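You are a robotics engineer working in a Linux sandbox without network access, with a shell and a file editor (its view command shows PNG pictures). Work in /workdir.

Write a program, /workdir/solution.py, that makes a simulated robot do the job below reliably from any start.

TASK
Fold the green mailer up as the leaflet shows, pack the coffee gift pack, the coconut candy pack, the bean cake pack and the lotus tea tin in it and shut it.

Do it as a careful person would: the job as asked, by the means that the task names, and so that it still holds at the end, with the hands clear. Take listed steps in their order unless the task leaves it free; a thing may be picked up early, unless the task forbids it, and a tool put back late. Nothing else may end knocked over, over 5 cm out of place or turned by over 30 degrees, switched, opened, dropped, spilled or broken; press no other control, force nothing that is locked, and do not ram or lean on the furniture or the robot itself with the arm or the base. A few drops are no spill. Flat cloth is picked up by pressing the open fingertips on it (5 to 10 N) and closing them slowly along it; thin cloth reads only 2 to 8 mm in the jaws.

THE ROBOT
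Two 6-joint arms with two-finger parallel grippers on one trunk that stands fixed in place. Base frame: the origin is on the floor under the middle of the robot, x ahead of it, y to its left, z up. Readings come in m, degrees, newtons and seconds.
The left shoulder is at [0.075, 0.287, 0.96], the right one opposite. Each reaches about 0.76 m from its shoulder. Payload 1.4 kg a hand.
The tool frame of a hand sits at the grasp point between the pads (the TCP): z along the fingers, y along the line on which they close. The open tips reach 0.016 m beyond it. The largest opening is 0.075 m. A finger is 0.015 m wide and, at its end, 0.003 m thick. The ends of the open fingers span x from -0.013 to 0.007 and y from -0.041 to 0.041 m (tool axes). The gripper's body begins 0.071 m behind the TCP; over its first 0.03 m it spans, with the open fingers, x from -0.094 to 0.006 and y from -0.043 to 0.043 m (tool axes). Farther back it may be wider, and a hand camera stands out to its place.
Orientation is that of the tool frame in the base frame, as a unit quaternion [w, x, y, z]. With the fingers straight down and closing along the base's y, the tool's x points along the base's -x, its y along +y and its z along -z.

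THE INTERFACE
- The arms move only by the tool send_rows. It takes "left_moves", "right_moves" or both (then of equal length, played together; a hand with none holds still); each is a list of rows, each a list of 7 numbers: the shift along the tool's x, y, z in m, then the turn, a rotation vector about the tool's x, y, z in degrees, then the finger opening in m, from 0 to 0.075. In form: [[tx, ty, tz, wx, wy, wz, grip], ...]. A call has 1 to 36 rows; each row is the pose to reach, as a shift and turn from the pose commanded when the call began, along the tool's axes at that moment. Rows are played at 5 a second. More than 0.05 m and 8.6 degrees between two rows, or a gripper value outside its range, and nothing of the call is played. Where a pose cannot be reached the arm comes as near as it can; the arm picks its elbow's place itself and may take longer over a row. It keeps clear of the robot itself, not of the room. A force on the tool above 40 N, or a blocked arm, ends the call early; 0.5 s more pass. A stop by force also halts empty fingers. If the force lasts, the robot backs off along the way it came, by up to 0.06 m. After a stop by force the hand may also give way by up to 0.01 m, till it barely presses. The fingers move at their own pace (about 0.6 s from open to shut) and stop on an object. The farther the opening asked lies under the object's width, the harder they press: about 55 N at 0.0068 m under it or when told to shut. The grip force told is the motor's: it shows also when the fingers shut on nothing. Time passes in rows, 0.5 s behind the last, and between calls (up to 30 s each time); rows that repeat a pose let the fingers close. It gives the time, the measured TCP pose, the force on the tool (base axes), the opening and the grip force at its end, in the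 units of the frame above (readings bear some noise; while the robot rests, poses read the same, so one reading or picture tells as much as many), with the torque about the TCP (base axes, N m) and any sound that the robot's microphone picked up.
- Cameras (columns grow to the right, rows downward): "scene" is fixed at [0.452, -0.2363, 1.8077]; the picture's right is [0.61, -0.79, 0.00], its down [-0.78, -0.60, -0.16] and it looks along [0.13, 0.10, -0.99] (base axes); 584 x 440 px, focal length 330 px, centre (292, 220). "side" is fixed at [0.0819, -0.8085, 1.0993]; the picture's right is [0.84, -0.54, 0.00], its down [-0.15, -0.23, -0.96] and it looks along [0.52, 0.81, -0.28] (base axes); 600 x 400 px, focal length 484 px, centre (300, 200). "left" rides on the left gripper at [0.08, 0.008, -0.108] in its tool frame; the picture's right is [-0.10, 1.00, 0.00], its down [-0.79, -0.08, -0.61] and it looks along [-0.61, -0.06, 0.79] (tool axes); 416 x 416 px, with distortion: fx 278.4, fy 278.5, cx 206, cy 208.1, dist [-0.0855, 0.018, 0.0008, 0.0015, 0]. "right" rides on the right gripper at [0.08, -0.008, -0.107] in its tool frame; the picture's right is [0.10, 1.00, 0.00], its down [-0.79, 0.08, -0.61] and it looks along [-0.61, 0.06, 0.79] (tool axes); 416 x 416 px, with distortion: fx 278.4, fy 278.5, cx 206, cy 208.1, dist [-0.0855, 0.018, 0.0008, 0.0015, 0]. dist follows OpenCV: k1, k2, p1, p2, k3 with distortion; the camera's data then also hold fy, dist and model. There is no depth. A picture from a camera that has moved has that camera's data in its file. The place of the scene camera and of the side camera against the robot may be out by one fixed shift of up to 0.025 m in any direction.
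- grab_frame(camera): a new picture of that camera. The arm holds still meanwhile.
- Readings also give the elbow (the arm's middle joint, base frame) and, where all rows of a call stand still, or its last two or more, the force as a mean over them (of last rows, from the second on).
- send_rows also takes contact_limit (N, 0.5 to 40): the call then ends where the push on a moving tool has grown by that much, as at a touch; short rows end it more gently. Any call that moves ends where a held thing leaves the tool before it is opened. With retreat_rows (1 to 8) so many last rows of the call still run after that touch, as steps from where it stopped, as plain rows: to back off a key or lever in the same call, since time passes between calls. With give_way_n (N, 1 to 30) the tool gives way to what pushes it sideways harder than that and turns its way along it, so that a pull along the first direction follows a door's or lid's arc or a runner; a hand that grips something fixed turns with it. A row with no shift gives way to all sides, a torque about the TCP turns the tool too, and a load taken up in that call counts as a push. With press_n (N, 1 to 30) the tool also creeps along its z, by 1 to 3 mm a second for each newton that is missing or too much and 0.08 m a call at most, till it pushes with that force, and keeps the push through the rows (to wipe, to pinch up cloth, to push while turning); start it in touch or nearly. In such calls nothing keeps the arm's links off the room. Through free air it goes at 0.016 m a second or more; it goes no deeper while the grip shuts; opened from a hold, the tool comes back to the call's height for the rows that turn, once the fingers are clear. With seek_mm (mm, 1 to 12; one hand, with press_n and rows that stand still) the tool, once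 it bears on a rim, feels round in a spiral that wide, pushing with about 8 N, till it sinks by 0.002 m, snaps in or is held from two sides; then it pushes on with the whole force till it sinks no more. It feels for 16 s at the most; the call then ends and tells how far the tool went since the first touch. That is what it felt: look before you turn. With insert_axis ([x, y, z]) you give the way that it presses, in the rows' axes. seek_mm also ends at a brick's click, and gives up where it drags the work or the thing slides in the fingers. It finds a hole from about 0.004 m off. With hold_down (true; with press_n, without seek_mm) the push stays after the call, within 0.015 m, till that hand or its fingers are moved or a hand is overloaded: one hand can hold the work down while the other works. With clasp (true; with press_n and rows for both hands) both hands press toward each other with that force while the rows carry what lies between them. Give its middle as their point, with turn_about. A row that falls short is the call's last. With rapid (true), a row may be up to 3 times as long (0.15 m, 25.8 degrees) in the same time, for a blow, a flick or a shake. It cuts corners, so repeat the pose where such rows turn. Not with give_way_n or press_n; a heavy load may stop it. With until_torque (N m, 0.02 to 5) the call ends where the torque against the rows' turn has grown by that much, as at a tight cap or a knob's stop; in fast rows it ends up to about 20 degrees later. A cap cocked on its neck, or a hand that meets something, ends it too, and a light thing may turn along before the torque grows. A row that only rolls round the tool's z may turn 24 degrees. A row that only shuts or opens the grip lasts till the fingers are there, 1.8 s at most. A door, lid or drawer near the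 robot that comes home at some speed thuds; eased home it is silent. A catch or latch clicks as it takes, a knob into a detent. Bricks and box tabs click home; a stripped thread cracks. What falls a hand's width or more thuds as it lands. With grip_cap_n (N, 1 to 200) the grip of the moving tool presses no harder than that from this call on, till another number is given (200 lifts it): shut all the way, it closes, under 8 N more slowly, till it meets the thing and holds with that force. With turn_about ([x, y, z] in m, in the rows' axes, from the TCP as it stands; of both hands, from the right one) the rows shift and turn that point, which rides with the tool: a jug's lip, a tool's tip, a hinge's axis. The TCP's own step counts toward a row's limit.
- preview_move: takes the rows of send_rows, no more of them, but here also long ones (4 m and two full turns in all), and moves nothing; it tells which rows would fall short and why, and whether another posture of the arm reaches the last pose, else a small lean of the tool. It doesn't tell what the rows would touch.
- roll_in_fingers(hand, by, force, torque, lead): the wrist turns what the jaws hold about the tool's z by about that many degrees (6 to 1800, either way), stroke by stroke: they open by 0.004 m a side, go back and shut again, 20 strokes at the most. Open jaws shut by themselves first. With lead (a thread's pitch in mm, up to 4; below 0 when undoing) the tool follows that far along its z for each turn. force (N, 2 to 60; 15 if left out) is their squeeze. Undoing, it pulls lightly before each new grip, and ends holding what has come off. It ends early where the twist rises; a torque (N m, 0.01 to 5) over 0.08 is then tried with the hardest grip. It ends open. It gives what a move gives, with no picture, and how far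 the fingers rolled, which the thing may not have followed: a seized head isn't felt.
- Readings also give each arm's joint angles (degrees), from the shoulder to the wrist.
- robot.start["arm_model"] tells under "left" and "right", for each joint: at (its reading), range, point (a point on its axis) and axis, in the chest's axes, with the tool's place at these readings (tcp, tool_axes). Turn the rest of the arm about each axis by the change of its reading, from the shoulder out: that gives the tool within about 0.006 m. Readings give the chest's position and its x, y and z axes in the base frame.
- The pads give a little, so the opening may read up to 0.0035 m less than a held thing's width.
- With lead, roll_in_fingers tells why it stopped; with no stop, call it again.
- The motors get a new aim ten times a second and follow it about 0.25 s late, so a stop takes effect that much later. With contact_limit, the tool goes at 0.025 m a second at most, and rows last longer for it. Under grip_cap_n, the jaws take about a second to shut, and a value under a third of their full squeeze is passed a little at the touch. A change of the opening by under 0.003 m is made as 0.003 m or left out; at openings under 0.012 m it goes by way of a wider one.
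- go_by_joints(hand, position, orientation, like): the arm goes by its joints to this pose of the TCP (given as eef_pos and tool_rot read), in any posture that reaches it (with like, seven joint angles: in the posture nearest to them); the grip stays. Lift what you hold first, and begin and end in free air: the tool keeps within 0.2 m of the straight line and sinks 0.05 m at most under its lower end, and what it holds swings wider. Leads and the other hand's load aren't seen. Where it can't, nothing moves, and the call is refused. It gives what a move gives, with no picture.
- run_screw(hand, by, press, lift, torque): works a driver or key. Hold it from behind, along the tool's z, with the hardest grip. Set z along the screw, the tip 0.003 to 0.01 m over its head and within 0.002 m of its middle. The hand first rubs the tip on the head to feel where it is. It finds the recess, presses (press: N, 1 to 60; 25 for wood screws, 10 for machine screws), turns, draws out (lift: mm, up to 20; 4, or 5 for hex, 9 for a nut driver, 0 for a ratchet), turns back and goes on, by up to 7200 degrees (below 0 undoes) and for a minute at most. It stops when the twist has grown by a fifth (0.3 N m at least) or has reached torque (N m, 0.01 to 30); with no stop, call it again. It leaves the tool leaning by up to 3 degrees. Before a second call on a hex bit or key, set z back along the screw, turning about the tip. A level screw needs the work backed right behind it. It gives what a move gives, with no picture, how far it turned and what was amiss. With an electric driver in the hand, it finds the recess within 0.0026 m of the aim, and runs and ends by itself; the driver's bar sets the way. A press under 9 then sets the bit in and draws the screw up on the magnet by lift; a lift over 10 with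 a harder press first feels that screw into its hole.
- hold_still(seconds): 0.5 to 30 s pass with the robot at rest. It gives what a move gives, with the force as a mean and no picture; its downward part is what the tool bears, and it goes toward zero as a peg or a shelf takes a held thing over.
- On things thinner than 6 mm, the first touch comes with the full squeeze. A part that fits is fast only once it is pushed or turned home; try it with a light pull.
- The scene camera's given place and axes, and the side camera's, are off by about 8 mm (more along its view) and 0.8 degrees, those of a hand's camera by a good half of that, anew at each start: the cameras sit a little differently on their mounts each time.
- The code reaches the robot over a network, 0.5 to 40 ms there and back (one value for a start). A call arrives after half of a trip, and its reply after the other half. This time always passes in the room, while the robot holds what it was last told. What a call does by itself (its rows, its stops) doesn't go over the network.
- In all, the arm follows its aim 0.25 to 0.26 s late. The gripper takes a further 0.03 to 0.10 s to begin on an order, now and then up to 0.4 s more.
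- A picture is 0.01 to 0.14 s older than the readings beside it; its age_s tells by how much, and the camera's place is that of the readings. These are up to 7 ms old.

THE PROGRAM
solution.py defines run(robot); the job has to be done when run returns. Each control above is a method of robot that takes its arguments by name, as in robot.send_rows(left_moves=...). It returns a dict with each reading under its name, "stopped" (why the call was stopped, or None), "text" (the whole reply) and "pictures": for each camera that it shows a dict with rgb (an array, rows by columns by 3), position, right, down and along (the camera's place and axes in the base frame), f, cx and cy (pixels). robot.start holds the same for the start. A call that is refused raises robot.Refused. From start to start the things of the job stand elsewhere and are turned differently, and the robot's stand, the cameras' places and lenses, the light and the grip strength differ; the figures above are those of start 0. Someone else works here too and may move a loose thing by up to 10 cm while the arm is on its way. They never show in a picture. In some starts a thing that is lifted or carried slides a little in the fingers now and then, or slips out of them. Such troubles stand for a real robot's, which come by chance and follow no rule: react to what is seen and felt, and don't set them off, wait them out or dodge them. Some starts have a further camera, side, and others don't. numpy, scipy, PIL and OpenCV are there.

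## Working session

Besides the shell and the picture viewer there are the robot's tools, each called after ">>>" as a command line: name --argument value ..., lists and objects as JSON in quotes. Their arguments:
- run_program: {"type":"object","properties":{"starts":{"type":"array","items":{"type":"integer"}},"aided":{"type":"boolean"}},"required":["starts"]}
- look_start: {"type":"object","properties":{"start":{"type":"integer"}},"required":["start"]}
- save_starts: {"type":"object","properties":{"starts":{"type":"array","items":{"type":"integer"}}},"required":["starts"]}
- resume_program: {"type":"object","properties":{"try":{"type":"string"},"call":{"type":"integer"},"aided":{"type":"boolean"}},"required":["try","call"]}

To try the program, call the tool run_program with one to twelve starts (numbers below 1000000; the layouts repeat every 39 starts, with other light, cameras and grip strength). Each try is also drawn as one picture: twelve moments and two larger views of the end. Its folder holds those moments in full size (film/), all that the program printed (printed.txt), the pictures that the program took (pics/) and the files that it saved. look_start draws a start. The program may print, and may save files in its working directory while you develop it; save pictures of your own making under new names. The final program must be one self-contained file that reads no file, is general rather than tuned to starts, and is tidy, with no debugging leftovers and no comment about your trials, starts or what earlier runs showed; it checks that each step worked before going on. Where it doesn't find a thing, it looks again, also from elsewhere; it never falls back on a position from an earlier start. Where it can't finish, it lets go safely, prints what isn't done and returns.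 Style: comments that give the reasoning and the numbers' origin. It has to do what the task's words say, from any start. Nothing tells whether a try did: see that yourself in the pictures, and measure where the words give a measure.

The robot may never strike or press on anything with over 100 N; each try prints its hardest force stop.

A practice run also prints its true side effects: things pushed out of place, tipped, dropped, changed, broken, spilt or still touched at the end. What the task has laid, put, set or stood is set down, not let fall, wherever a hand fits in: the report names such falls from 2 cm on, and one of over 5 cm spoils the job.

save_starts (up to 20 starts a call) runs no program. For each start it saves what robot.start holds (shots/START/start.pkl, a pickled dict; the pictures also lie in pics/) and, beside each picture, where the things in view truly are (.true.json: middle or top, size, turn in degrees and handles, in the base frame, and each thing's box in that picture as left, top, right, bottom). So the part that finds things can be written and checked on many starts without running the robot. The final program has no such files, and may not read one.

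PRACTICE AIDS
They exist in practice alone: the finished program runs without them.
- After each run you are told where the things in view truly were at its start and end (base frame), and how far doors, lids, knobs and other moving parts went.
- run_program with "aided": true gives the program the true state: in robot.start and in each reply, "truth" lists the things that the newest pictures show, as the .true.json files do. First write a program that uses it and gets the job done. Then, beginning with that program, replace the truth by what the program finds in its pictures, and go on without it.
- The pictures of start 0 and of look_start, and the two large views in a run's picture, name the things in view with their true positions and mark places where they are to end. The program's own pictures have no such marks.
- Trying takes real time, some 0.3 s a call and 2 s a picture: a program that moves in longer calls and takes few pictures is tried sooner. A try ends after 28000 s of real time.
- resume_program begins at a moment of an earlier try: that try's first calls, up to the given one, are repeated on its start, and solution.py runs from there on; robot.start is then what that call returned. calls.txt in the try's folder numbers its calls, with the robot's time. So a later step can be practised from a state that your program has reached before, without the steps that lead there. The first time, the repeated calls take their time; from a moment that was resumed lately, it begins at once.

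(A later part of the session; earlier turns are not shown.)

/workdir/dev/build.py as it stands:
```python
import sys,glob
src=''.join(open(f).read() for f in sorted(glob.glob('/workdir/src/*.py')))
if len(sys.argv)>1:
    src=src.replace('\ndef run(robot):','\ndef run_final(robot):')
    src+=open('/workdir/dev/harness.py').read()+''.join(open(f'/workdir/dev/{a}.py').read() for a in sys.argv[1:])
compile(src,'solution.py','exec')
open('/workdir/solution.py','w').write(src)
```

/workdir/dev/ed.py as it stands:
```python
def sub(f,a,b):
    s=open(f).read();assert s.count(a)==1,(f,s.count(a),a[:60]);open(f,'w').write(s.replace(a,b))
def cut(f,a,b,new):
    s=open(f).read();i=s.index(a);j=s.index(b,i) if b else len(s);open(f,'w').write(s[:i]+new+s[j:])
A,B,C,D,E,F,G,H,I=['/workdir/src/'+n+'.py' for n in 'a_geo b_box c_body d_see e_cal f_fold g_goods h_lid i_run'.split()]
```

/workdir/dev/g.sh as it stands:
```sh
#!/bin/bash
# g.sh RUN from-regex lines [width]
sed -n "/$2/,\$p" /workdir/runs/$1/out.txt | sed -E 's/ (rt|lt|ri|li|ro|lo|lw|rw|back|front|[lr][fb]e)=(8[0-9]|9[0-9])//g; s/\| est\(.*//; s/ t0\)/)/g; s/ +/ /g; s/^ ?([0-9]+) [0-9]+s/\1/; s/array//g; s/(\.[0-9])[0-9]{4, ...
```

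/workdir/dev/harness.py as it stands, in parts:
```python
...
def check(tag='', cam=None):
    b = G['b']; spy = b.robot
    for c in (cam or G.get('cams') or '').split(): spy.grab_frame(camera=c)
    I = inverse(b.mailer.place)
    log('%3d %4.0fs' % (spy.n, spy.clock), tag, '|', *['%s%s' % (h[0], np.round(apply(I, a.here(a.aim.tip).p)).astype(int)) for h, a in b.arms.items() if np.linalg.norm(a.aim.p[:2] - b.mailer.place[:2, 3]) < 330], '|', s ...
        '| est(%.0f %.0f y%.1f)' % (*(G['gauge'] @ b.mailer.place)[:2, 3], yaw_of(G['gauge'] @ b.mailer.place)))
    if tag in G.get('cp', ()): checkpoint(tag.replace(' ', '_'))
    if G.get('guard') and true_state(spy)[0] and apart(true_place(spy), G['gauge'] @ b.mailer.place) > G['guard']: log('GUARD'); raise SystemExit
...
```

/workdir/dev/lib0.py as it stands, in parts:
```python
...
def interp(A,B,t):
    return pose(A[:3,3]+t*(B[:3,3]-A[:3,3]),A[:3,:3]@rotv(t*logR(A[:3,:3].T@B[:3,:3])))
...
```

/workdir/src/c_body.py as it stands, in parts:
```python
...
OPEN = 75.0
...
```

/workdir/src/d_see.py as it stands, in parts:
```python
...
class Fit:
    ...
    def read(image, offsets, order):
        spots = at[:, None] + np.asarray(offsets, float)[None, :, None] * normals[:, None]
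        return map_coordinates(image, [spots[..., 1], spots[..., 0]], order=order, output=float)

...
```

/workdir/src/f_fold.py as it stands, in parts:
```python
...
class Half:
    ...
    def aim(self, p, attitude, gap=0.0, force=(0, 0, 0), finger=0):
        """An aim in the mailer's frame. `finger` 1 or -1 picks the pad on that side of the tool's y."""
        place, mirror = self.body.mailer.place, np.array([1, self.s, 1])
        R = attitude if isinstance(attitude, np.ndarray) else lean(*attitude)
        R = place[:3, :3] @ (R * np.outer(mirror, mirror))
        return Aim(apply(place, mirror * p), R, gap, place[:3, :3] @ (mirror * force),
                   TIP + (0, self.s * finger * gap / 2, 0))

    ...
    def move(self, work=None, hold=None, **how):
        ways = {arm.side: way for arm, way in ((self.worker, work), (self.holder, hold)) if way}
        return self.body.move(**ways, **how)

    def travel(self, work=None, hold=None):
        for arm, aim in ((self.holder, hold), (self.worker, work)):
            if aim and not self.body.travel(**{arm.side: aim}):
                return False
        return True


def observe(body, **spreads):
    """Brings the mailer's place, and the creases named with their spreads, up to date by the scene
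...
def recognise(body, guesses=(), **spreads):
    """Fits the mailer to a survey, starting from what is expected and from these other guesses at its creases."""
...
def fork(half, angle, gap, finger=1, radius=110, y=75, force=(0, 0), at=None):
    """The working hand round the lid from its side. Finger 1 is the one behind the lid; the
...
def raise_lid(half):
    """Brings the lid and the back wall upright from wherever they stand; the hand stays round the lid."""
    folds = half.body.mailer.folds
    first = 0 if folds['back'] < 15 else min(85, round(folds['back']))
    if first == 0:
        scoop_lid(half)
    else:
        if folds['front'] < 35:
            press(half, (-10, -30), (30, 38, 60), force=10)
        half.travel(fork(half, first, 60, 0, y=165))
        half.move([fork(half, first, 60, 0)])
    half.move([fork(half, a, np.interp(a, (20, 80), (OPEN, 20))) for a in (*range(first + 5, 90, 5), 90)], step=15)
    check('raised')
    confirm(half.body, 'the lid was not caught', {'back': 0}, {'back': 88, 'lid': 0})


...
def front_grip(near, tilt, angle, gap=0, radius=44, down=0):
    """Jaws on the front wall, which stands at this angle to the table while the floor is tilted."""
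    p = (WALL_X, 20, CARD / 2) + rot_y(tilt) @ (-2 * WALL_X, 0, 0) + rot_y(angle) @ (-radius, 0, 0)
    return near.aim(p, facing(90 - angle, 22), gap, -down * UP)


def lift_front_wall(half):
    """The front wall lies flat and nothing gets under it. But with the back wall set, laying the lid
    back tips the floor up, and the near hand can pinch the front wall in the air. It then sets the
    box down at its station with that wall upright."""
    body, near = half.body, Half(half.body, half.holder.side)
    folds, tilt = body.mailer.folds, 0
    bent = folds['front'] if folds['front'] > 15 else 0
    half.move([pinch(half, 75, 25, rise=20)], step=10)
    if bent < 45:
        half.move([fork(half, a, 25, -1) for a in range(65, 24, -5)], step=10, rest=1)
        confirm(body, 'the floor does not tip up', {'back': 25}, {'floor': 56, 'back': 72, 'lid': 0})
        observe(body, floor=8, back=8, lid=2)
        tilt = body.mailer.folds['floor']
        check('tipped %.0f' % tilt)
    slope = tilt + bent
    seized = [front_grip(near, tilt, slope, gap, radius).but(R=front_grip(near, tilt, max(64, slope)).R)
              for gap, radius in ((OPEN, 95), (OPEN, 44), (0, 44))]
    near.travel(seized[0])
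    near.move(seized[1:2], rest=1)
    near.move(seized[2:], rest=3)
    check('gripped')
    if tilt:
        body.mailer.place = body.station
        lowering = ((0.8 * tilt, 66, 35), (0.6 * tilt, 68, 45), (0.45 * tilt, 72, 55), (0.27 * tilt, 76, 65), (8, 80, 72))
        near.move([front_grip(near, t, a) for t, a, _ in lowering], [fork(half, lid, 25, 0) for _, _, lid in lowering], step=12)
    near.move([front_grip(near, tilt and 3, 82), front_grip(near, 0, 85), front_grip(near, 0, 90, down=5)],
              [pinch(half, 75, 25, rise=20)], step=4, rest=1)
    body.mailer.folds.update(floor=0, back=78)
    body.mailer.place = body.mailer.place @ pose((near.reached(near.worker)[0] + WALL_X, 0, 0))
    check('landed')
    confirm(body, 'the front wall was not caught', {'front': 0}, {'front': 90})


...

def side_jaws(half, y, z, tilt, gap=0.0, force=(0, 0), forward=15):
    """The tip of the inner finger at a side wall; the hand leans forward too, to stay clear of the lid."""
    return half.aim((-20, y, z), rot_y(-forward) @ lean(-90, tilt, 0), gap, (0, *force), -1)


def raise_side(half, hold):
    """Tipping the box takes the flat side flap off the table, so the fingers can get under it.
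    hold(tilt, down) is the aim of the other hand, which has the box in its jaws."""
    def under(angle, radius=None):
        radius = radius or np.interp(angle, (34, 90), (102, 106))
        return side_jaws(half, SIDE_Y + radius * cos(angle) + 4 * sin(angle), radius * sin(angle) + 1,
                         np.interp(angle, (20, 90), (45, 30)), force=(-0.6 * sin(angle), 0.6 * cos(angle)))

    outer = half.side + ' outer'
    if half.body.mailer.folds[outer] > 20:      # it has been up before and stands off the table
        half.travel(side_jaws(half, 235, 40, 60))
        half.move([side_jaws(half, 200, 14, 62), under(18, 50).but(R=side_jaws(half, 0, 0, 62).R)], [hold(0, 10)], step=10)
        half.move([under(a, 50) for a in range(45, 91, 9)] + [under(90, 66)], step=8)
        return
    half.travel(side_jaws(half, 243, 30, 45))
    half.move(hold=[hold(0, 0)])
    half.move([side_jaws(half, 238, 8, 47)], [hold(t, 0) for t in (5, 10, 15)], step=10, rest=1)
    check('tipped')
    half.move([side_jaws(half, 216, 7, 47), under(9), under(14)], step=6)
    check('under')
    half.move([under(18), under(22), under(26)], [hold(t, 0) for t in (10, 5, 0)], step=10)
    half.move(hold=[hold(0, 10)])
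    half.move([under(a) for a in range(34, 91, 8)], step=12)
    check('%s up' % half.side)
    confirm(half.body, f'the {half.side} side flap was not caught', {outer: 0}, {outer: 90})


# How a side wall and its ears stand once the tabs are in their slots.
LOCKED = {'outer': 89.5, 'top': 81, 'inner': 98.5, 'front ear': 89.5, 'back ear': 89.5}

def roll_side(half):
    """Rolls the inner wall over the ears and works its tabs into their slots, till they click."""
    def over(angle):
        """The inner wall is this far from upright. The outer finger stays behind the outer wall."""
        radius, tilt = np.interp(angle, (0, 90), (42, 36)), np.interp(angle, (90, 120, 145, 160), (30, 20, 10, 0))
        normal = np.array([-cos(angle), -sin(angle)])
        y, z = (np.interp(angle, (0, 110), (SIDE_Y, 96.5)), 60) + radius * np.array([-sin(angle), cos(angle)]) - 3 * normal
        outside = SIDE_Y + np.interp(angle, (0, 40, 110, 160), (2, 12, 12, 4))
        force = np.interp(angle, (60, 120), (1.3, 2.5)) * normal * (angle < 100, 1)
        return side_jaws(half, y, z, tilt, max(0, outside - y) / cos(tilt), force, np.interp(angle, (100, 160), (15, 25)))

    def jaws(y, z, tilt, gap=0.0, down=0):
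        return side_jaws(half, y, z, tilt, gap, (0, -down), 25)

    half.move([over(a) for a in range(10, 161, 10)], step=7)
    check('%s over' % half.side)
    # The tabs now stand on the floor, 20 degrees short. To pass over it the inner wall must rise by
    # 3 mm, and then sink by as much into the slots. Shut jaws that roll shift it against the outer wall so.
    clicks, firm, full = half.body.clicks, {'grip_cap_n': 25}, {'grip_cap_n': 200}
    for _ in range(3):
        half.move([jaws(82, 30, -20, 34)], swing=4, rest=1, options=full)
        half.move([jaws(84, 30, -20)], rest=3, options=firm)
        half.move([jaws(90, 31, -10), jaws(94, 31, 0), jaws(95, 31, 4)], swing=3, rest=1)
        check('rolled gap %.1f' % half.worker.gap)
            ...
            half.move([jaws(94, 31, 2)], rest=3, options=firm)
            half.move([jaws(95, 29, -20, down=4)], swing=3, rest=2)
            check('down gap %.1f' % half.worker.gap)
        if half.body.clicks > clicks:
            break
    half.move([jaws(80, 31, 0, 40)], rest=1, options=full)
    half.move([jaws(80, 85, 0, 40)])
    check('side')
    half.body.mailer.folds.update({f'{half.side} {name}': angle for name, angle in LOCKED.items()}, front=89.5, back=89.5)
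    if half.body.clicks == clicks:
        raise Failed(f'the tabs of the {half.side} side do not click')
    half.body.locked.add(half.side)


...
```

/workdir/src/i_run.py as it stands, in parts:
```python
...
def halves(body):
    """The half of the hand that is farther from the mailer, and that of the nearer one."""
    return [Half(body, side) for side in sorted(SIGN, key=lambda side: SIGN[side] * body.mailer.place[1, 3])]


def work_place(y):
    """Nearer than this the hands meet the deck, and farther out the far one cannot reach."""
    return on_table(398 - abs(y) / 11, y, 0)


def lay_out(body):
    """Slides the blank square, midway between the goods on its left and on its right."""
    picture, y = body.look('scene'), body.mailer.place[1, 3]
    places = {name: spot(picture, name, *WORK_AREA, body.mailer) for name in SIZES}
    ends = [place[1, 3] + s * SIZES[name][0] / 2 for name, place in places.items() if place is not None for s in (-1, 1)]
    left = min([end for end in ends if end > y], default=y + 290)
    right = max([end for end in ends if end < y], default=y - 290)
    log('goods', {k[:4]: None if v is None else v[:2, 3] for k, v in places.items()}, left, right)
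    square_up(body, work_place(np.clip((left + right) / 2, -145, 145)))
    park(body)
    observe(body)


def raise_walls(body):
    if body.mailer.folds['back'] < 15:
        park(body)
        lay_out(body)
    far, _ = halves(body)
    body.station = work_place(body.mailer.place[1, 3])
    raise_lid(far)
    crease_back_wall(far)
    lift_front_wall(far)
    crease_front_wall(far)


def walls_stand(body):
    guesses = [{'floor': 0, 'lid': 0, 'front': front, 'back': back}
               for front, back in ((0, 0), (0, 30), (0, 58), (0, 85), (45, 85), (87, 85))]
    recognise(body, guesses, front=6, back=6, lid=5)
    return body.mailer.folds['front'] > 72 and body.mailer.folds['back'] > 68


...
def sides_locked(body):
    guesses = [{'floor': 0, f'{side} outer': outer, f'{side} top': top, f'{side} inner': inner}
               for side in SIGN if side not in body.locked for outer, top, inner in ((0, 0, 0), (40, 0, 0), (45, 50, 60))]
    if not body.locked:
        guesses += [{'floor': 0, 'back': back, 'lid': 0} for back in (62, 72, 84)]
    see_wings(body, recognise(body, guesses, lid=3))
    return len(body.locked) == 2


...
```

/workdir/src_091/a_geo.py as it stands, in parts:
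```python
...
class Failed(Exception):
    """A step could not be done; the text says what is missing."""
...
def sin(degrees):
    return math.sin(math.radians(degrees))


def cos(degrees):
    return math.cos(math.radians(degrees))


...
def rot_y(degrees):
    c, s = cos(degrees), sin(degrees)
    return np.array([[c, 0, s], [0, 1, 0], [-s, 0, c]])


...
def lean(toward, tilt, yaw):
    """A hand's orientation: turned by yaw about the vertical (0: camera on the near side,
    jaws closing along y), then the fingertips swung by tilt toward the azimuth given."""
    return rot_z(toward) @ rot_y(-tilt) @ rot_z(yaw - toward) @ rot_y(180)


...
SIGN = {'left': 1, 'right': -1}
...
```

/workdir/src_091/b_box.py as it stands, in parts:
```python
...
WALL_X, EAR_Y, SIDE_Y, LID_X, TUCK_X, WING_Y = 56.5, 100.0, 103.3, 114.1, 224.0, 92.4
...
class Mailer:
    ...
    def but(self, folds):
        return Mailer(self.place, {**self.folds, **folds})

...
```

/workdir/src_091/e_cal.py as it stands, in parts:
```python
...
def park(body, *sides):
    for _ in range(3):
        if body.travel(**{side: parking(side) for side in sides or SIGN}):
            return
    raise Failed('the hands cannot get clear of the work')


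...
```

```bash
cd /workdir && cp -r src src_097 && python3 - <<'EOF'
exec(open('/workdir/dev/ed.py').read())
sub(F,'''def side_jaws(half, y, z, tilt, gap=0.0, force=(0, 0), forward=15):
    """The tip of the inner finger at a side wall; the hand leans forward too, to stay clear of the lid."""
    return half.aim((-20, y, z), rot_y(-forward) @ lean(-90, tilt, 0), gap, (0, *force), -1)
''','''def side_jaws(half, y, z, tilt, gap=0.0, force=(0, 0), forward=15, finger=-1):
    """The tip of the inner finger (or the outer, 1) at a side wall; the hand leans forward too, to clear the lid."""
    return half.aim((-20, y, z), rot_y(-forward) @ lean(-90, tilt, 0), gap, (0, *force), finger)
''')
sub(F,'''    outer = half.side + ' outer'
    if half.body.mailer.folds[outer] > 20:      # it has been up before and stands off the table
''','''    def round_curl(y, z, angle):
        return side_jaws(half, y, z, np.interp(angle, (15, 90), (62, 30)), OPEN, finger=1)

    outer = half.side + ' outer'
    if half.body.mailer.folds[half.side + ' top'] > 30:
        # Rolled once before, it lies curled: one finger lifts the outer wall, the other passes over the curl.
        half.travel(round_curl(215, 30, 15))
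        half.move([round_curl(205, 6, 15), round_curl(152, 5, 15)], [hold(0, 10)], step=8)
        half.move([round_curl(SIDE_Y + 50 * cos(a) + 4 * sin(a), 50 * sin(a) - 4 * cos(a), a) for a in range(18, 91, 9)], step=8)
        check('curl up')
        return
    if half.body.mailer.folds[outer] > 20:      # it has been up before and stands off the table
''')
sub(F,'''    half.move([over(a) for a in range(10, 161, 10)], step=7)
''','''    first = 100 if half.body.mailer.folds[half.side + ' top'] > 30 else 10
    half.move([over(a) for a in range(first, 161, 10)], step=7)
''')
sub(I,'''((0, 0, 0), (40, 0, 0), (45, 50, 60))]''','''((0, 0, 0), (40, 0, 0), (15, 58, 25), (35, 58, 55))]''')

sub(F,'''def lift_front_wall(half):
''','''def seize_front_wall(near, tilt, slope):
    seized = [front_grip(near, tilt, slope, gap, radius).but(R=front_grip(near, tilt, max(64, slope)).R)
              for gap, radius in ((OPEN, 95), (OPEN, 44), (0, 44))]
    near.travel(seized[0])
    near.move(seized[1:2], rest=1)
    near.move(seized[2:], rest=3)
    check('gripped')


def lowering(tilt):
    """The angles of the floor, the front wall and the lid while a tipped box is set down."""
    return (0.8 * tilt, 66, 35), (0.6 * tilt, 68, 45), (0.45 * tilt, 72, 55), (0.27 * tilt, 76, 65), (8, 80, 72)


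def right_box(near):
    """Sets a box down again that has been left lying on its back wall."""
    folds = near.body.mailer.folds
    seize_front_wall(near, folds['floor'], folds['floor'] + folds['front'])
    near.move([front_grip(near, t, a) for t, a, _ in lowering(folds['floor'])] + [front_grip(near, 0, 85)], step=8, rest=1)
    near.move([front_grip(near, 0, 70), front_grip(near, 0, 60, 50), front_grip(near, 0, 60, 50, 95)], step=10)
    folds.update(floor=0, front=45)
    check('righted')


def lift_front_wall(half):
''')
cut(F,'''    slope = tilt + bent
''','''    near.move([front_grip(near, tilt and 3, 82)''','''    seize_front_wall(near, tilt, tilt + bent)
    if tilt:
        body.mailer.place = body.station
        near.move([front_grip(near, t, a) for t, a, _ in lowering(tilt)],
                  [fork(half, lid, 25, 0) for _, _, lid in lowering(tilt)], step=12)
''')
sub(I,'''    far, _ = halves(body)
''','''    far, near = halves(body)
    if body.mailer.folds['floor'] > 20:
        right_box(near)
        return
''')
sub(I,'''    recognise(body, guesses, front=6, back=6, lid=5)
    return body.mailer.folds['front'] > 72 and body.mailer.folds['back'] > 68
''','''    guesses += [{'floor': 72, 'lid': 0, 'front': 0, 'back': 72}]
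    recognise(body, guesses, front=6, back=6, lid=5)
    folds = body.mailer.folds
    return folds['front'] > 72 and folds['back'] > 68 and folds['floor'] < 20
''')
EOF
grep -n "near.move(\[front_grip(near, tilt and 3" -B12 -A6 src/f_fold.py | head -40; cat dev/go.py; cat src/b_box.py
```

```text
338-    half.move([pinch(half, 75, 25, rise=20)], step=10)
339-    if bent < 45:
340-        half.move([fork(half, a, 25, -1) for a in range(65, 24, -5)], step=10, rest=1)
341-        confirm(body, 'the floor does not tip up', {'back': 25}, {'floor': 56, 'back': 72, 'lid': 0})
342-        observe(body, floor=8, back=8, lid=2)
343-        tilt = body.mailer.folds['floor']
344-        check('tipped %.0f' % tilt)
345-    seize_front_wall(near, tilt, tilt + bent)
346-    if tilt:
347-        body.mailer.place = body.station
348-        near.move([front_grip(near, t, a) for t, a, _ in lowering(tilt)],
349-                  [fork(half, lid, 25, 0) for _, _, lid in lowering(tilt)], step=12)
350:    near.move([front_grip(near, tilt and 3, 82), front_grip(near, 0, 85), front_grip(near, 0, 90, down=5)],
351-              [pinch(half, 75, 25, rise=20)], step=4, rest=1)
352-    body.mailer.folds.update(floor=0, back=78)
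353-    body.mailer.place = body.mailer.place @ pose((near.reached(near.worker)[0] + WALL_X, 0, 0))
354-    check('landed')
355-    confirm(body, 'the front wall was not caught', {'front': 0}, {'front': 90})
356-
# go.py [run stage] [LAST=n] : builds solution.py for a staged run; with run+stage resumes after that stage's checkpoint
import sys,glob,pickle,subprocess,re
a=[x for x in sys.argv[1:] if '=' not in x];patch=[x for x in sys.argv[1:] if '=' in x]
if a:
    d=glob.glob(f'/workdir/runs/{a[0]}')[0];f=f'{d}/state_{a[1]}.pkl'
    patch.append(f'RESUME={(f,int(a[1])+1)!r}');print('resume',d.split('/')[-1],'call',pickle.load(open(f,'rb'))['n'])
subprocess.run(['python3','/workdir/dev/build.py','xr'],check=True)
import os
if os.environ.get('HOOK'): patch.append(open('/workdir/dev/'+os.environ['HOOK']+'.py').read())
s=open('/workdir/solution.py').read().replace('#PATCH','\n'.join(patch));open('/workdir/solution.py','w').write(s)

# ---------------------------------------------------------------- the mailer
# Mailer frame: origin on the table under the middle of the floor, x toward the lid, y to the
# left. The outline and creases were measured on rectified pictures of the flat blank. A crease's
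# angle is 0 when flat and 90 in the finished box. The floor's "crease" is its tilt off the table.

CARD = 2.6
WALL_X, EAR_Y, SIDE_Y, LID_X, TUCK_X, WING_Y = 56.5, 100.0, 103.3, 114.1, 224.0, 92.4
TOP_Y, INNER_Y, RIM_Y = 161.3, 168.1, 222.6


def both_halves(half):
    return half + [(x, -y) for x, y in half[::-1] if y]


def make_panels():
    """name: (parent, point on the crease, its axis, outline on the flat blank), parents first."""
    panels = {
        'floor': (None, (WALL_X, 0), (0, 1), both_halves([(-WALL_X, SIDE_Y), (WALL_X, SIDE_Y)])),
        'front': ('floor', (-WALL_X, 0), (0, 1), both_halves([(-LID_X, EAR_Y), (-WALL_X, EAR_Y)])),
        'back': ('floor', (WALL_X, 0), (0, -1), both_halves([(WALL_X, EAR_Y), (LID_X, EAR_Y)])),
        'lid': ('back', (LID_X, 0), (0, -1), both_halves([(LID_X, WING_Y), (TUCK_X, WING_Y)])),
        'tuck': ('lid', (TUCK_X, 0), (0, -1), both_halves(
            [(TUCK_X, 86.7), (255, 86.7), (265.3, 84), (272.6, 76.7), (275.3, 66.5)]))}
    ear = [(59.5, EAR_Y), (59.5, 148), (62, 150.8), (96.5, 150.8), (109.7, 126), (112, EAR_Y)]
    wing = [(116.5, WING_Y), (117.6, 101.3), (126.6, 114.4), (139.8, 126.3), (160, 140), (200, 140),
            (216.5, WING_Y)]
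    for side, s in SIGN.items():
        for name, parent, crease, outline in (
                ('front ear', 'front', EAR_Y, [(-x, y) for x, y in ear]),
                ('back ear', 'back', EAR_Y, ear),
                ('wing', 'lid', WING_Y, wing),
                ('outer', 'floor', SIDE_Y, [(-57.3, SIDE_Y), (-57.3, TOP_Y), (57.3, TOP_Y), (57.3, SIDE_Y)]),
                ('top', side + ' outer', TOP_Y, [(-53.3, TOP_Y), (-53.3, INNER_Y), (53.3, INNER_Y), (53.3, TOP_Y)]),
                ('inner', side + ' top', INNER_Y, [(-53, INNER_Y), (-49.8, RIM_Y), (49.8, RIM_Y), (53, INNER_Y)])):
            panels[f'{side} {name}'] = (parent, (0, s * crease), (s, 0), [(x, s * y) for x, y in outline])
    return panels


PANELS = make_panels()
PANEL_LOW = np.array([np.min(p[3], 0) for p in PANELS.values()])
PANEL_HIGH = np.array([np.max(p[3], 0) for p in PANELS.values()])


class Mailer:
    """Where the mailer lies and how far each crease is folded, as far as is known."""

    def __init__(self, place, folds=None):
        self.place = place
        self.folds = dict.fromkeys(PANELS, 0.0)
        self.folds.update(folds or {})

    def but(self, folds):
        return Mailer(self.place, {**self.folds, **folds})

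    def frames(self):
        """For each panel, the pose that takes a point of the flat blank to where it now is."""
        frames = {}
        for name, fold in self.folds.items():
            parent, point, axis, _ = PANELS[name]
            R = turn(np.array([*axis, 0.0]) * math.radians(fold))
            pivot = np.array([*point, CARD / 2])
            frames[name] = frames.get(parent, self.place) @ pose(pivot - R @ pivot, R)
        return frames


def panel_gaps(frames, points):
    """Distances from points to the rectangles round the panels (frames stacked in PANELS' order)."""
    local = np.einsum('kpi,kij->kpj', points[None] - frames[:, None, :3, 3], frames[:, :3, :3])
    flat = local[..., :2] - np.clip(local[..., :2], PANEL_LOW[:, None], PANEL_HIGH[:, None])
    return np.sqrt((flat ** 2).sum(-1) + (local[..., 2] - CARD / 2) ** 2) - CARD / 2
```

```bash
cd /workdir && python3 - <<'EOF'
exec(open('/workdir/dev/ed.py').read())
sub(I,'''    body.station = work_place(body.mailer.place[1, 3])
''','')
sub(I,'''    park(body)
    observe(body)
''','''    park(body)
    observe(body)
    body.station = work_place(body.mailer.place[1, 3])
''')
sub(F,'''    folds = near.body.mailer.folds
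    seize_front_wall(near, folds''','''    recognise(near.body, floor=8, back=8, lid=2)
    folds = near.body.mailer.folds
    seize_front_wall(near, folds''')
EOF
cat dev/xr.py | head -80; ls runs | tail -30
```

```text
# staged run
RESUME=None;LAST=99;CAMS='scene'
#PATCH
def experiment(spy):
    b=begin(spy,RESUME and RESUME[0])
    first=RESUME[1] if RESUME else 1
    G.update({'cams':CAMS})
    if 'hook' in globals(): hook(b)
    for i,(name,step) in enumerate(STEPS.items(),1):
        if i<first or i>LAST: continue
        G['show goods']=i==4
        achieve(b,*step);G['show goods']=i>=4
        check('== '+name,'scene');log('   est',{k:round(v) for k,v in b.mailer.folds.items() if v and abs(v-90)>2.5 and k[-3:] not in ('top','ner')});checkpoint(str(i))
090_start45
090_start47
090_start51
091_start21
091_start22
091_start48
091_start49
091_start50
091_start52
091_start54
091_start55
091_start58
092_start24
092_start25
092_start30
092_start31
092_start32
092_start34
092_start35
092_start37
092_start38
092_start50
092_start55
093_start35
094_start35
095_start30
096_start37
097_start25
097_start31
097_start34
```

```bash
cd /workdir && HOOK=sab python3 dev/go.py 097_start34 2 LAST=3 "TAGS=['left over','right over']"
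```

```text
resume 097_start34 call 349
```

>>> resume_program --try "097_start34" --call 349 --aided true

```text
start 34: the program ran to its end; ended at 889 s after 189 calls; force stops 0; side effects: none; picture: runs/098_start34/film.png
truly, at the start (base frame, m): green mailer middle [0.356, 0.096, 0.721], turned -112.0 degrees; coffee gift pack middle [0.33, 0.369, 0.731], turned -81.0 degrees; green mailer inside top [0.36, 0.094, 0.723], turned -112.0 degrees; coconut candy pack middle [0.306, -0.323, 0.729], turned -132.0 degrees; bean cake pack middle [0.456, 0.366, 0.729], turned -100.0 degrees; lotus tea tin middle [0.446, -0.293, 0.73], turned -19.0 degrees; green mailer left outer wall middle [0.406, 0.219, 0.721], turned to -0.0 degrees (shut 90.0, open 0.0); green mailer right inner wall middle [0.283, -0.087, 0.721], turned to 0.0 degrees (shut 90.0, open 0.0); green mailer right wall top middle [0.295, -0.057, 0.721], turned to 0.0 degrees (shut 90.0, open 0.0); green mailer right outer wall middle [0.307, -0.027, 0.721], turned to -0.0 degrees (shut 90.0, open 0.0); green mailer left wall top middle [0.418, 0.249, 0.721], turned to 0.0 degrees (shut 90.0, open 0.0); green mailer left front ear middle [0.325, 0.243, 0.721], turned to -0.0 degrees (shut 90.0, open 0.0); green mailer right back ear middle [0.388, -0.052, 0.721], turned to 0.0 degrees (shut 90.0, open 0.0); green mailer left inner wall middle [0.43, 0.278, 0.721], turned to 0.0 degrees (shut 90.0, open 0.0); green mailer left back ear middle [0.481, 0.18, 0.721], turned to 0.0 degrees (shut 90.0, open 0.0); green mailer front wall middle [0.277, 0.127, 0.721], turned to 0.0 degrees (shut 90.0, open 0.0)
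truly, at the end (base frame, m): green mailer middle [0.384, 0.058, 0.721], turned -94.0 degrees; coffee gift pack middle [0.33, 0.369, 0.731], turned -81.0 degrees; green mailer inside top [0.388, 0.058, 0.723], turned -94.0 degrees; coconut candy pack middle [0.306, -0.323, 0.729], turned -132.0 degrees; bean cake pack middle [0.456, 0.366, 0.729], turned -100.0 degrees; lotus tea tin middle [0.442, -0.315, 0.73], turned -20.0 degrees; green mailer right lid wing middle [0.434, -0.06, 0.835], turned to -1.9 degrees (shut 90.0, open 0.0); green mailer right inner wall middle [0.375, -0.067, 0.794], turned to 62.8 degrees (shut 90.0, open 0.0); green mailer left lid wing middle [0.45, 0.166, 0.835], turned to -1.3 degrees (shut 90.0, open 0.0); green mailer tuck flap middle [0.443, 0.053, 0.915], turned to -0.8 degrees (shut 90.0, open 0.0); green mailer right wall top middle [0.373, -0.084, 0.769], turned to 17.8 degrees (shut 90.0, open 0.0); green mailer left wall top middle [0.392, 0.158, 0.78], turned to 82.8 degrees (shut 90.0, open 0.0); green mailer right front ear middle [0.344, -0.04, 0.75], turned to 87.8 degrees (shut 90.0, open 0.0); green mailer left front ear middle [0.36, 0.16, 0.75], turned to 89.5 degrees (shut 90.0, open 0.0); green mailer right outer wall middle [0.375, -0.064, 0.744], turned to 49.2 degrees (shut 90.0, open 0.0); green mailer lid middle [0.441, 0.053, 0.834], turned to -0.8 degrees (shut 90.0, open 0.0)
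truly, parts that move: green mailer left outer wall turns from 90 (shut) to 0 (open) degrees: -0 at the start, -0.1 to 90.6 on the way, 89.6 at the end; green mailer right inner wall turns from 90 (shut) to 0 (open) degrees: 0 at the start, -0.3 to 114.6 on the way, 62.8 at the end; green mailer right wall top turns from 90 (shut) to 0 (open) degrees: 0 at the start, -1.2 to 98.2 on the way, 17.8 at the end; green mailer right outer wall turns from 90 (shut) to 0 (open) degrees: -0 at the start, -1.5 to 88.7 on the way, 49.2 at the end; green mailer left wall top turns from 90 (shut) to 0 (open) degrees: 0 at the start, 0 to 107.7 on the way, 82.8 at the end; green mailer left front ear turns from 90 (shut) to 0 (open) degrees: -0 at the start, -27.7 to 168.3 on the way, 89.5 at the end; green mailer right back ear turns from 90 (shut) to 0 (open) degrees: 0 at the start, -18.3 to 163.6 on the way, 86.4 at the end; green mailer left inner wall turns from 90 (shut) to 0 (open) degrees: 0 at the start, 0 to 109 on the way, 96.4 at the end
Setback: sabotage left over.
Setback: the tabs of the left side do not click.
Setback: sabotage right over.
Setback: the tabs of the right side do not click.
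```

```bash
cd /workdir && dev/g.sh 098_start34 'left over' 70 200 | grep -v '^confirm' | cut -c1-190 | head -64
```

```text
365 left over | l[-12 75 32] r[ 59 -74 116] | rw=4 li=53 lid=3 lw=-1 box(401 45 0 y-2) 
SETBACK sabotage left over
fits -3:645/134 -3:647/132 -3:634/171 -3:644/206 -3:642/237 -3:716/159 -3:647/132 -3:463/301 -3:509/339
390 left over | l[-12 100 49] r[ 56 -73 113] | rw=3 li=31 lo=25 lid=3 lw=-2 tf=-1 box(399 45 0 y-2) 
394 rolled gap 2.6 | l[-20 97 37] r[ 56 -73 113] | rw=4 li=48 lo=9 lt=108 lid=3 lw=-2 box(398 45 0 y-2) 
398 down gap 9.7 | l[-22 110 30] r[ 55 -73 113] | lfe=76 rw=5 lo=17 li=27 lt=61 lid=3 lw=-2 box(396 44 0 y-1) 
402 rolled gap 2.6 | l[-17 96 36] r[ 55 -73 113] | rw=4 lo=21 li=27 lt=61 lid=3 lw=-1 box(397 44 1 y-1) 
406 down gap 9.9 | l[-22 110 30] r[ 54 -73 113] | lfe=77 rw=5 lo=20 li=27 lt=61 lid=3 lw=-1 box(395 43 0 y0) 
410 rolled gap 2.6 | l[-17 95 34] r[ 54 -73 113] | rw=5 lo=21 li=27 lt=61 lid=3 lw=-1 box(396 44 0 y-1) 
414 down gap 9.7 | l[-22 110 30] r[ 54 -73 113] | lfe=77 rw=5 lo=20 li=27 lt=61 lid=3 lw=-1 box(395 43 0 y0) 
417 side | l[-20 81 85] r[ 54 -73 113] | rw=4 li=26 lw=-1 lid=3 lo=21 lt=58 tf=-1 box(397 44 1 y-1) 
SETBACK the tabs of the left side do not click
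fits -5:641/94 -5:640/93 -5:724/122 -5:698/136 -5:712/32 -6:791/152 -5:640/93 -6:498/225 -6:516/291
441 curl up | l[-20 115 47] r[ 59 -72 114] | rw=3 li=28 lt=62 lo=79 lid=3 lw=-1 box(395 45 1 y-3) 
443 left over | l[-20 82 27] r[ 59 -72 114] | rw=3 li=65 lid=3 lw=-1 box(394 45 1 y-3) 
447 rolled gap 9.0 | l[-23 102 36] r[ 58 -72 114] | rw=4 lt=74 li=106 lid=3 lw=-1 box(394 44 0 y-3) 
 !! 450 heard click, click
451 down gap 19.1 | l[-28 103 30] r[ 58 -72 114] | rw=5 lid=3 lw=-1 box(392 43 1 y-2) 
454 side | l[-21 79 86] r[ 57 -72 114] | rw=4 lw=-1 lid=2 tf=-1 box(394 44 1 y-3) 
457 first side | l[-21 79 85] r[ 66 -165 113] | rw=8 lw=-1 box(395 45 0 y-3) 
465 wing back | l[-58 55 36] r[ 71 -128 109] | rw=-15 box(396 45 0 y-3) 
470 tipped | l[-46 58 63] r[ -21 -239 9] | rt=1 box(399 46 15 y-3 t15) 
472 under | l[-46 60 63] r[ -17 -211 22] | ri=3 rt=3 ro=6 box(400 49 15 y-3 t15) 
476 right up | l[-58 59 36] r[ -20 -108 106] | ri=7 rt=8 rw=-2 ro=78 box(397 50 1 y-2) 
479 right over | l[-58 59 36] r[-15 -72 35] | ri=51 box(397 50 1 y-2) 
SETBACK sabotage right over
fits -3:471/269 -2:679/253 -2:697/179 -2:719/207 -2:695/314 -2:719/103
504 curl up | l[-58 54 37] r[ -21 -114 47] | ri=27 rt=56 ro=78 box(388 61 1 y-6) 
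506 right over | l[-57 55 37] r[-21 -71 43] | ri=115 rfe=136 ro=78 box(388 61 3 y-5 t3) 
510 rolled gap 58.5 | l[-58 57 36] r[ -16 -102 37] | ro=57 rt=24 box(388 63 0 y-5) 
514 rolled gap 58.5 | l[-58 56 36] r[ -17 -102 37] | ro=58 rt=24 box(388 62 0 y-5) 
518 rolled gap 58.5 | l[-58 57 36] r[ -18 -101 36] | ro=59 rt=23 box(387 62 0 y-5) 
521 side | l[-59 47 44] r[-17 -80 76] | rt=6 ro=67 box(385 49 17 y-5 t9) 
SETBACK the tabs of the right side do not click
fits 1:702/172 0:696/170 1:705/170 1:745/190 1:715/279 1:724/112
 achieve(b,*step);G['show goods']=i>=4
 File "solution.py", line 2296, in achieve
 raise Failed('the step does not work out')
<run_path>.Failed: the step does not work out

end: calls 538 pics 43 clock 889.2 real 722
```

```bash
cd /workdir && python3 - <<'EOF'
exec(open('/workdir/dev/ed.py').read())
sub(F,'''for a in range(18, 91, 9)], step=8)
''','''for a in range(18, 91, 9)],
                  step=8, rest=2)
''')
sub(F,'''        outside = SIDE_Y + np.interp(angle, (0, 40, 110, 160), (2, 12, 12, 4))
''','''        outside = SIDE_Y + (3 if curled else np.interp(angle, (0, 40, 110, 160), (2, 12, 12, 4)))
''')
sub(F,'''    first = 100 if half.body.mailer.folds[half.side + ' top'] > 30 else 10
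    half.move([over(a) for a in range(first, 161, 10)], step=7)
''','''    folds = half.body.mailer.folds
    curled = folds[half.side + ' top'] > 30
    half.move([over(a) for a in range(100 if curled else 10, 161, 10)], step=7)
    folds.update(side_folds(half.side, CURLED))
''')
sub(F,'''    half.body.mailer.folds.update({f'{half.side} {name}': angle for name, angle in LOCKED.items()}, front=89.5, back=89.5)
    if half.body.clicks == clicks:
        raise Failed(f'the tabs of the {half.side} side do not click')
''','''    if half.body.clicks == clicks:
        raise Failed(f'the tabs of the {half.side} side do not click')
    folds.update(side_folds(half.side, LOCKED), front=89.5, back=89.5)
''')
cut(F,'''# How a side wall and its ears stand once''','''def roll_side''','''# How a side wall and its ears stand once the tabs are in their slots, and how it springs back if they are not.
LOCKED = {'outer': 89.5, 'top': 81, 'inner': 98.5, 'front ear': 89.5, 'back ear': 89.5}
CURLED = {'outer': 18, 'top': 58, 'inner': 26}


def side_folds(side, folds):
    return {f'{side} {name}': angle for name, angle in folds.items()}


''')
cut(I,'''    guesses = [{'floor': 0, f'{side} outer': outer''','''    if not body.locked:''','''    shapes = [{'outer': outer, 'top': 0, 'inner': 0} for outer in (0, 40)] + [CURLED, {**CURLED, 'outer': 40, 'inner': 55}]
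    guesses = [{'floor': 0, **side_folds(side, shape)} for side in SIGN if side not in body.locked for shape in shapes]
''')
EOF
HOOK=sab python3 dev/go.py 097_start34 2 LAST=3 "TAGS=['left over','right over']"
```

```text
resume 097_start34 call 349
```

>>> resume_program --try "097_start34" --call 349 --aided true

```text
start 34: the program ran to its end; ended at 793 s after 129 calls; force stops 1, the hardest at 40 N; side effects: none; picture: runs/099_start34/film.png
truly, at the start (base frame, m): green mailer middle [0.356, 0.096, 0.721], turned -112.0 degrees; coffee gift pack middle [0.33, 0.369, 0.731], turned -81.0 degrees; green mailer inside top [0.36, 0.094, 0.723], turned -112.0 degrees; coconut candy pack middle [0.306, -0.323, 0.729], turned -132.0 degrees; bean cake pack middle [0.456, 0.366, 0.729], turned -100.0 degrees; lotus tea tin middle [0.446, -0.293, 0.73], turned -19.0 degrees; green mailer left outer wall middle [0.406, 0.219, 0.721], turned to -0.0 degrees (shut 90.0, open 0.0); green mailer right inner wall middle [0.283, -0.087, 0.721], turned to 0.0 degrees (shut 90.0, open 0.0); green mailer right wall top middle [0.295, -0.057, 0.721], turned to 0.0 degrees (shut 90.0, open 0.0); green mailer right outer wall middle [0.307, -0.027, 0.721], turned to -0.0 degrees (shut 90.0, open 0.0); green mailer left wall top middle [0.418, 0.249, 0.721], turned to 0.0 degrees (shut 90.0, open 0.0); green mailer left front ear middle [0.325, 0.243, 0.721], turned to -0.0 degrees (shut 90.0, open 0.0); green mailer right back ear middle [0.388, -0.052, 0.721], turned to 0.0 degrees (shut 90.0, open 0.0); green mailer left inner wall middle [0.43, 0.278, 0.721], turned to 0.0 degrees (shut 90.0, open 0.0); green mailer left back ear middle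 [0.481, 0.18, 0.721], turned to 0.0 degrees (shut 90.0, open 0.0); green mailer front wall middle [0.277, 0.127, 0.721], turned to 0.0 degrees (shut 90.0, open 0.0)
truly, at the end (base frame, m): green mailer middle [0.396, 0.066, 0.721], turned -97.0 degrees; coffee gift pack middle [0.33, 0.369, 0.731], turned -81.0 degrees; green mailer inside top [0.4, 0.065, 0.723], turned -97.0 degrees; coconut candy pack middle [0.306, -0.323, 0.729], turned -132.0 degrees; bean cake pack middle [0.456, 0.366, 0.729], turned -100.0 degrees; lotus tea tin middle [0.442, -0.315, 0.73], turned -20.0 degrees; green mailer right lid wing middle [0.442, -0.053, 0.835], turned to -2.0 degrees (shut 90.0, open 0.0); green mailer left lid wing middle [0.46, 0.171, 0.836], turned to 20.8 degrees (shut 90.0, open 0.0); green mailer tuck flap middle [0.457, 0.059, 0.915], turned to -0.9 degrees (shut 90.0, open 0.0); green mailer right wall top middle [0.384, -0.034, 0.78], turned to 80.3 degrees (shut 90.0, open 0.0); green mailer left wall top middle [0.407, 0.165, 0.78], turned to 80.4 degrees (shut 90.0, open 0.0); green mailer right front ear middle [0.352, -0.03, 0.75], turned to 89.5 degrees (shut 90.0, open 0.0); green mailer left front ear middle [0.375, 0.169, 0.75], turned to 89.5 degrees (shut 90.0, open 0.0); green mailer right outer wall middle [0.384, -0.037, 0.751], turned to 89.6 degrees (shut 90.0, open 0.0); green mailer right inner wall middle [0.385, -0.03, 0.752], turned to 98.8 degrees (shut 90.0, open 0.0); green mailer left outer wall middle [0.407, 0.169, 0.751], turned to 89.6 degrees (shut 90.0, open 0.0)
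truly, parts that move: green mailer left outer wall turns from 90 (shut) to 0 (open) degrees: -0 at the start, -0 to 90.5 on the way, 89.6 at the end; green mailer right inner wall turns from 90 (shut) to 0 (open) degrees: 0 at the start, 0 to 115.6 on the way, 98.8 at the end; green mailer right wall top turns from 90 (shut) to 0 (open) degrees: 0 at the start, 0 to 98.2 on the way, 80.3 at the end; green mailer right outer wall turns from 90 (shut) to 0 (open) degrees: -0 at the start, -0 to 90.4 on the way, 89.6 at the end; green mailer left wall top turns from 90 (shut) to 0 (open) degrees: 0 at the start, 0 to 97.6 on the way, 80.4 at the end; green mailer left front ear turns from 90 (shut) to 0 (open) degrees: -0 at the start, -0 to 90.4 on the way, 89.5 at the end; green mailer right back ear turns from 90 (shut) to 0 (open) degrees: 0 at the start, 0 to 90 on the way, 89.5 at the end; green mailer left inner wall turns from 90 (shut) to 0 (open) degrees: 0 at the start, 0 to 111.8 on the way, 98.8 at the end
Setback: sabotage left over.
Setback: sabotage right over.
```

```bash
cd /workdir && HOOK=sab python3 dev/go.py LAST=1 "TAGS=['tipped']"
```

```text
(no output)
```

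>>> run_program --starts '[25]' --aided true

```text
start 25: the program ran to its end; ended at 286 s after 177 calls; force stops 0; side effects: none; picture: runs/100_start25/film.png
truly, at the start (base frame, m): green mailer middle [0.361, -0.042, 0.721], turned -90.0 degrees; coffee gift pack middle [0.338, 0.303, 0.731], turned -105.0 degrees; green mailer inside top [0.365, -0.042, 0.723], turned -90.0 degrees; coconut candy pack middle [0.315, -0.357, 0.729], turned -117.0 degrees; bean cake pack middle [0.455, 0.288, 0.729], turned -66.0 degrees; lotus tea tin middle [0.456, -0.33, 0.73], turned 25.0 degrees; green mailer left front ear middle [0.277, 0.083, 0.721], turned to -0.0 degrees (shut 90.0, open 0.0); green mailer left outer wall middle [0.361, 0.091, 0.721], turned to -0.0 degrees (shut 90.0, open 0.0); green mailer front wall middle [0.275, -0.042, 0.721], turned to 0.0 degrees (shut 90.0, open 0.0); green mailer left wall top middle [0.361, 0.123, 0.721], turned to 0.0 degrees (shut 90.0, open 0.0); green mailer left inner wall middle [0.361, 0.155, 0.721], turned to 0.0 degrees (shut 90.0, open 0.0); green mailer right front ear middle [0.277, -0.166, 0.721], turned to -0.0 degrees (shut 90.0, open 0.0); green mailer right outer wall middle [0.361, -0.174, 0.721], turned to -0.0 degrees (shut 90.0, open 0.0); green mailer right wall top middle [0.361, -0.206, 0.721], turned to 0.0 degrees (shut 90.0, open 0.0); green mailer right inner wall middle [0.361, -0.238, 0.721], turned to 0.0 degrees (shut 90.0, open 0.0); green mailer left back ear middle [0.445, 0.083, 0.721], turned to 0.0 degrees (shut 90.0, open 0.0)
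truly, at the end (base frame, m): green mailer middle [0.403, -0.028, 0.721], turned -89.0 degrees; coffee gift pack middle [0.338, 0.303, 0.731], turned -105.0 degrees; green mailer inside top [0.407, -0.028, 0.723], turned -89.0 degrees; coconut candy pack middle [0.315, -0.357, 0.729], turned -117.0 degrees; bean cake pack middle [0.455, 0.288, 0.729], turned -66.0 degrees; lotus tea tin middle [0.456, -0.33, 0.73], turned 25.0 degrees; green mailer left lid wing middle [0.461, 0.086, 0.835], turned to 9.6 degrees (shut 90.0, open 0.0); green mailer right lid wing middle [0.47, -0.14, 0.835], turned to 0.1 degrees (shut 90.0, open 0.0); green mailer tuck flap middle [0.473, -0.027, 0.914], turned to -1.2 degrees (shut 90.0, open 0.0); green mailer left front ear middle [0.336, 0.095, 0.749], turned to -11.5 degrees (shut 90.0, open 0.0); green mailer right front ear middle [0.342, -0.154, 0.749], turned to -11.5 degrees (shut 90.0, open 0.0); green mailer lid middle [0.467, -0.027, 0.834], turned to 0.1 degrees (shut 90.0, open 0.0); green mailer left wall top middle [0.399, 0.136, 0.722], turned to 0.0 degrees (shut 90.0, open 0.0); green mailer left inner wall middle [0.399, 0.168, 0.722], turned to -0.0 degrees (shut 90.0, open 0.0); green mailer left outer wall middle [0.4, 0.104, 0.722], turned to 0.5 degrees (shut 90.0, open 0.0); green mailer right wall top middle [0.407, -0.193, 0.722], turned to 0.0 degrees (shut 90.0, open 0.0)
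truly, parts that move: green mailer left front ear turns from 90 (shut) to 0 (open) degrees: -0 at the start, -11.5 to 0.6 on the way, -11.5 at the end; green mailer left outer wall turns from 90 (shut) to 0 (open) degrees: -0 at the start, -1.2 to 0.7 on the way, 0.5 at the end; green mailer front wall turns from 90 (shut) to 0 (open) degrees: 0 at the start, 0 to 149.2 on the way, 84.7 at the end; green mailer left wall top turns from 90 (shut) to 0 (open) degrees: 0 at the start, -0.1 to 0 on the way, 0 at the end; green mailer left inner wall turns from 90 (shut) to 0 (open) degrees: 0 at the start, 0 to 0 on the way, -0 at the end; green mailer right front ear turns from 90 (shut) to 0 (open) degrees: -0 at the start, -27.5 to 0.1 on the way, -11.5 at the end; green mailer right outer wall turns from 90 (shut) to 0 (open) degrees: -0 at the start, -0 to 0.7 on the way, 0 at the end; green mailer right wall top turns from 90 (shut) to 0 (open) degrees: 0 at the start, 0 to 0 on the way, 0 at the end
Setback: sabotage tipped 56.
```

```bash
cd /workdir && dev/g.sh 100_start25 'tipped' 50 200 | grep -v '^confirm\|press' | cut -c1-190 | head -40
```

```text
72 tipped 56 | l[151 75 49] | lw=10 lbe=-3 back=71 box(431 -30 49 y0 t57) 
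SETBACK sabotage tipped 56
fits -8,59,-3:793/429 -4,59,-3:883/276 0,2,-2:426/523 0,3,9:191/711 0,58,2:66/814 0,87,-1:48/762 45,87,-1:48/766 93,90,-4:85/861 0,73,-1:1065/17
fits 72,74,-2:1085/16 72,74,-2:1085/16
97 gripped | l[-96 165 268] r[ 8 -20 149] | back=72 lo=-1 rbe=-2 box(458 -12 56 y3 t72) 
100 righted | l[-96 165 267] r[-103 -21 84] | front=37 back=73 rbe=-4 box(433 -9 0 y4) 
fits 36,72,3:816/44 36,72,3:817/44 -25,2,6:365/617 -25,31,-8:374/609 -25,72,3:659/183 36,72,3:818/46 36,72,3:817/44 89,72,3:592/435 1,78,1:59/1209
111 raised | l[ 59 76 111] r[-124 -158 268] | lw=13 lbe=-4 front=37 box(421 -12 0 y8) 
observe 338 0 7
119 over | l[-24 68 81] | lw=4 lid=-2 lbe=-6 front=37 back=138 box(429 -8 0 y3) 
observe 234 3 4
136 back | l[ 53 72 115] | lw=10 lbe=-10 front=36 box(432 -10 0 y3) 
observe 275 0 7
141 tipped 62 | l[150 73 48] | lw=10 lbe=-6 back=73 front=36 box(465 -8 53 y4 t60) 
145 gripped | l[150 73 48] r[ 8 -21 144] | lw=10 front=36 lbe=-6 back=75 box(466 -8 54 y4 t62) 
148 landed | l[ 82 72 109] r[-56 -20 41] | lw=10 lbe=-7 back=78 box(400 -23 0 y1) 
153 rolled | l[ 83 70 111] r[-45 -20 40] | lw=3 front=106 lid=-1 lbe=-7 back=76 rbe=-7 box(400 -23 0 y1) 
155 opened | l[ 84 70 110] r[-30 -22 31] | lw=3 front=134 back=76 lid=-1 lbe=-7 rbe=-7 box(400 -23 0 y1) 
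167 reset | l[ 25 68 117] r[-85 -22 89] | lw=4 lid=3 lbe=-7 tf=-5 back=104 rfe=-12 lfe=-12 box(400 -22 5 y2 t2) 
fits 87,86,0:855/33 87,86,0:852/33 -0,-11,8:257/766 -0,43,3:254/740 -0,86,1:507/272 -0,86,0:512/270 45,86,0:514/286 87,86,0:854/32 -7,75,1:96/1067
177 == front and back wall up | l[-103 164 268] r[-108 -155 269] | lw=10 tf=-1 lfe=-12 rfe=-12 box(403 -28 0 y1) 
 est {'front': 87, 'back': 86, 'lid': 0, 'left front ear': -12, 'left back ear': -5, 'right front ear': -12, 'right back ear': -5}
end: calls 177 pics 60 clock 284.3 real 317
```

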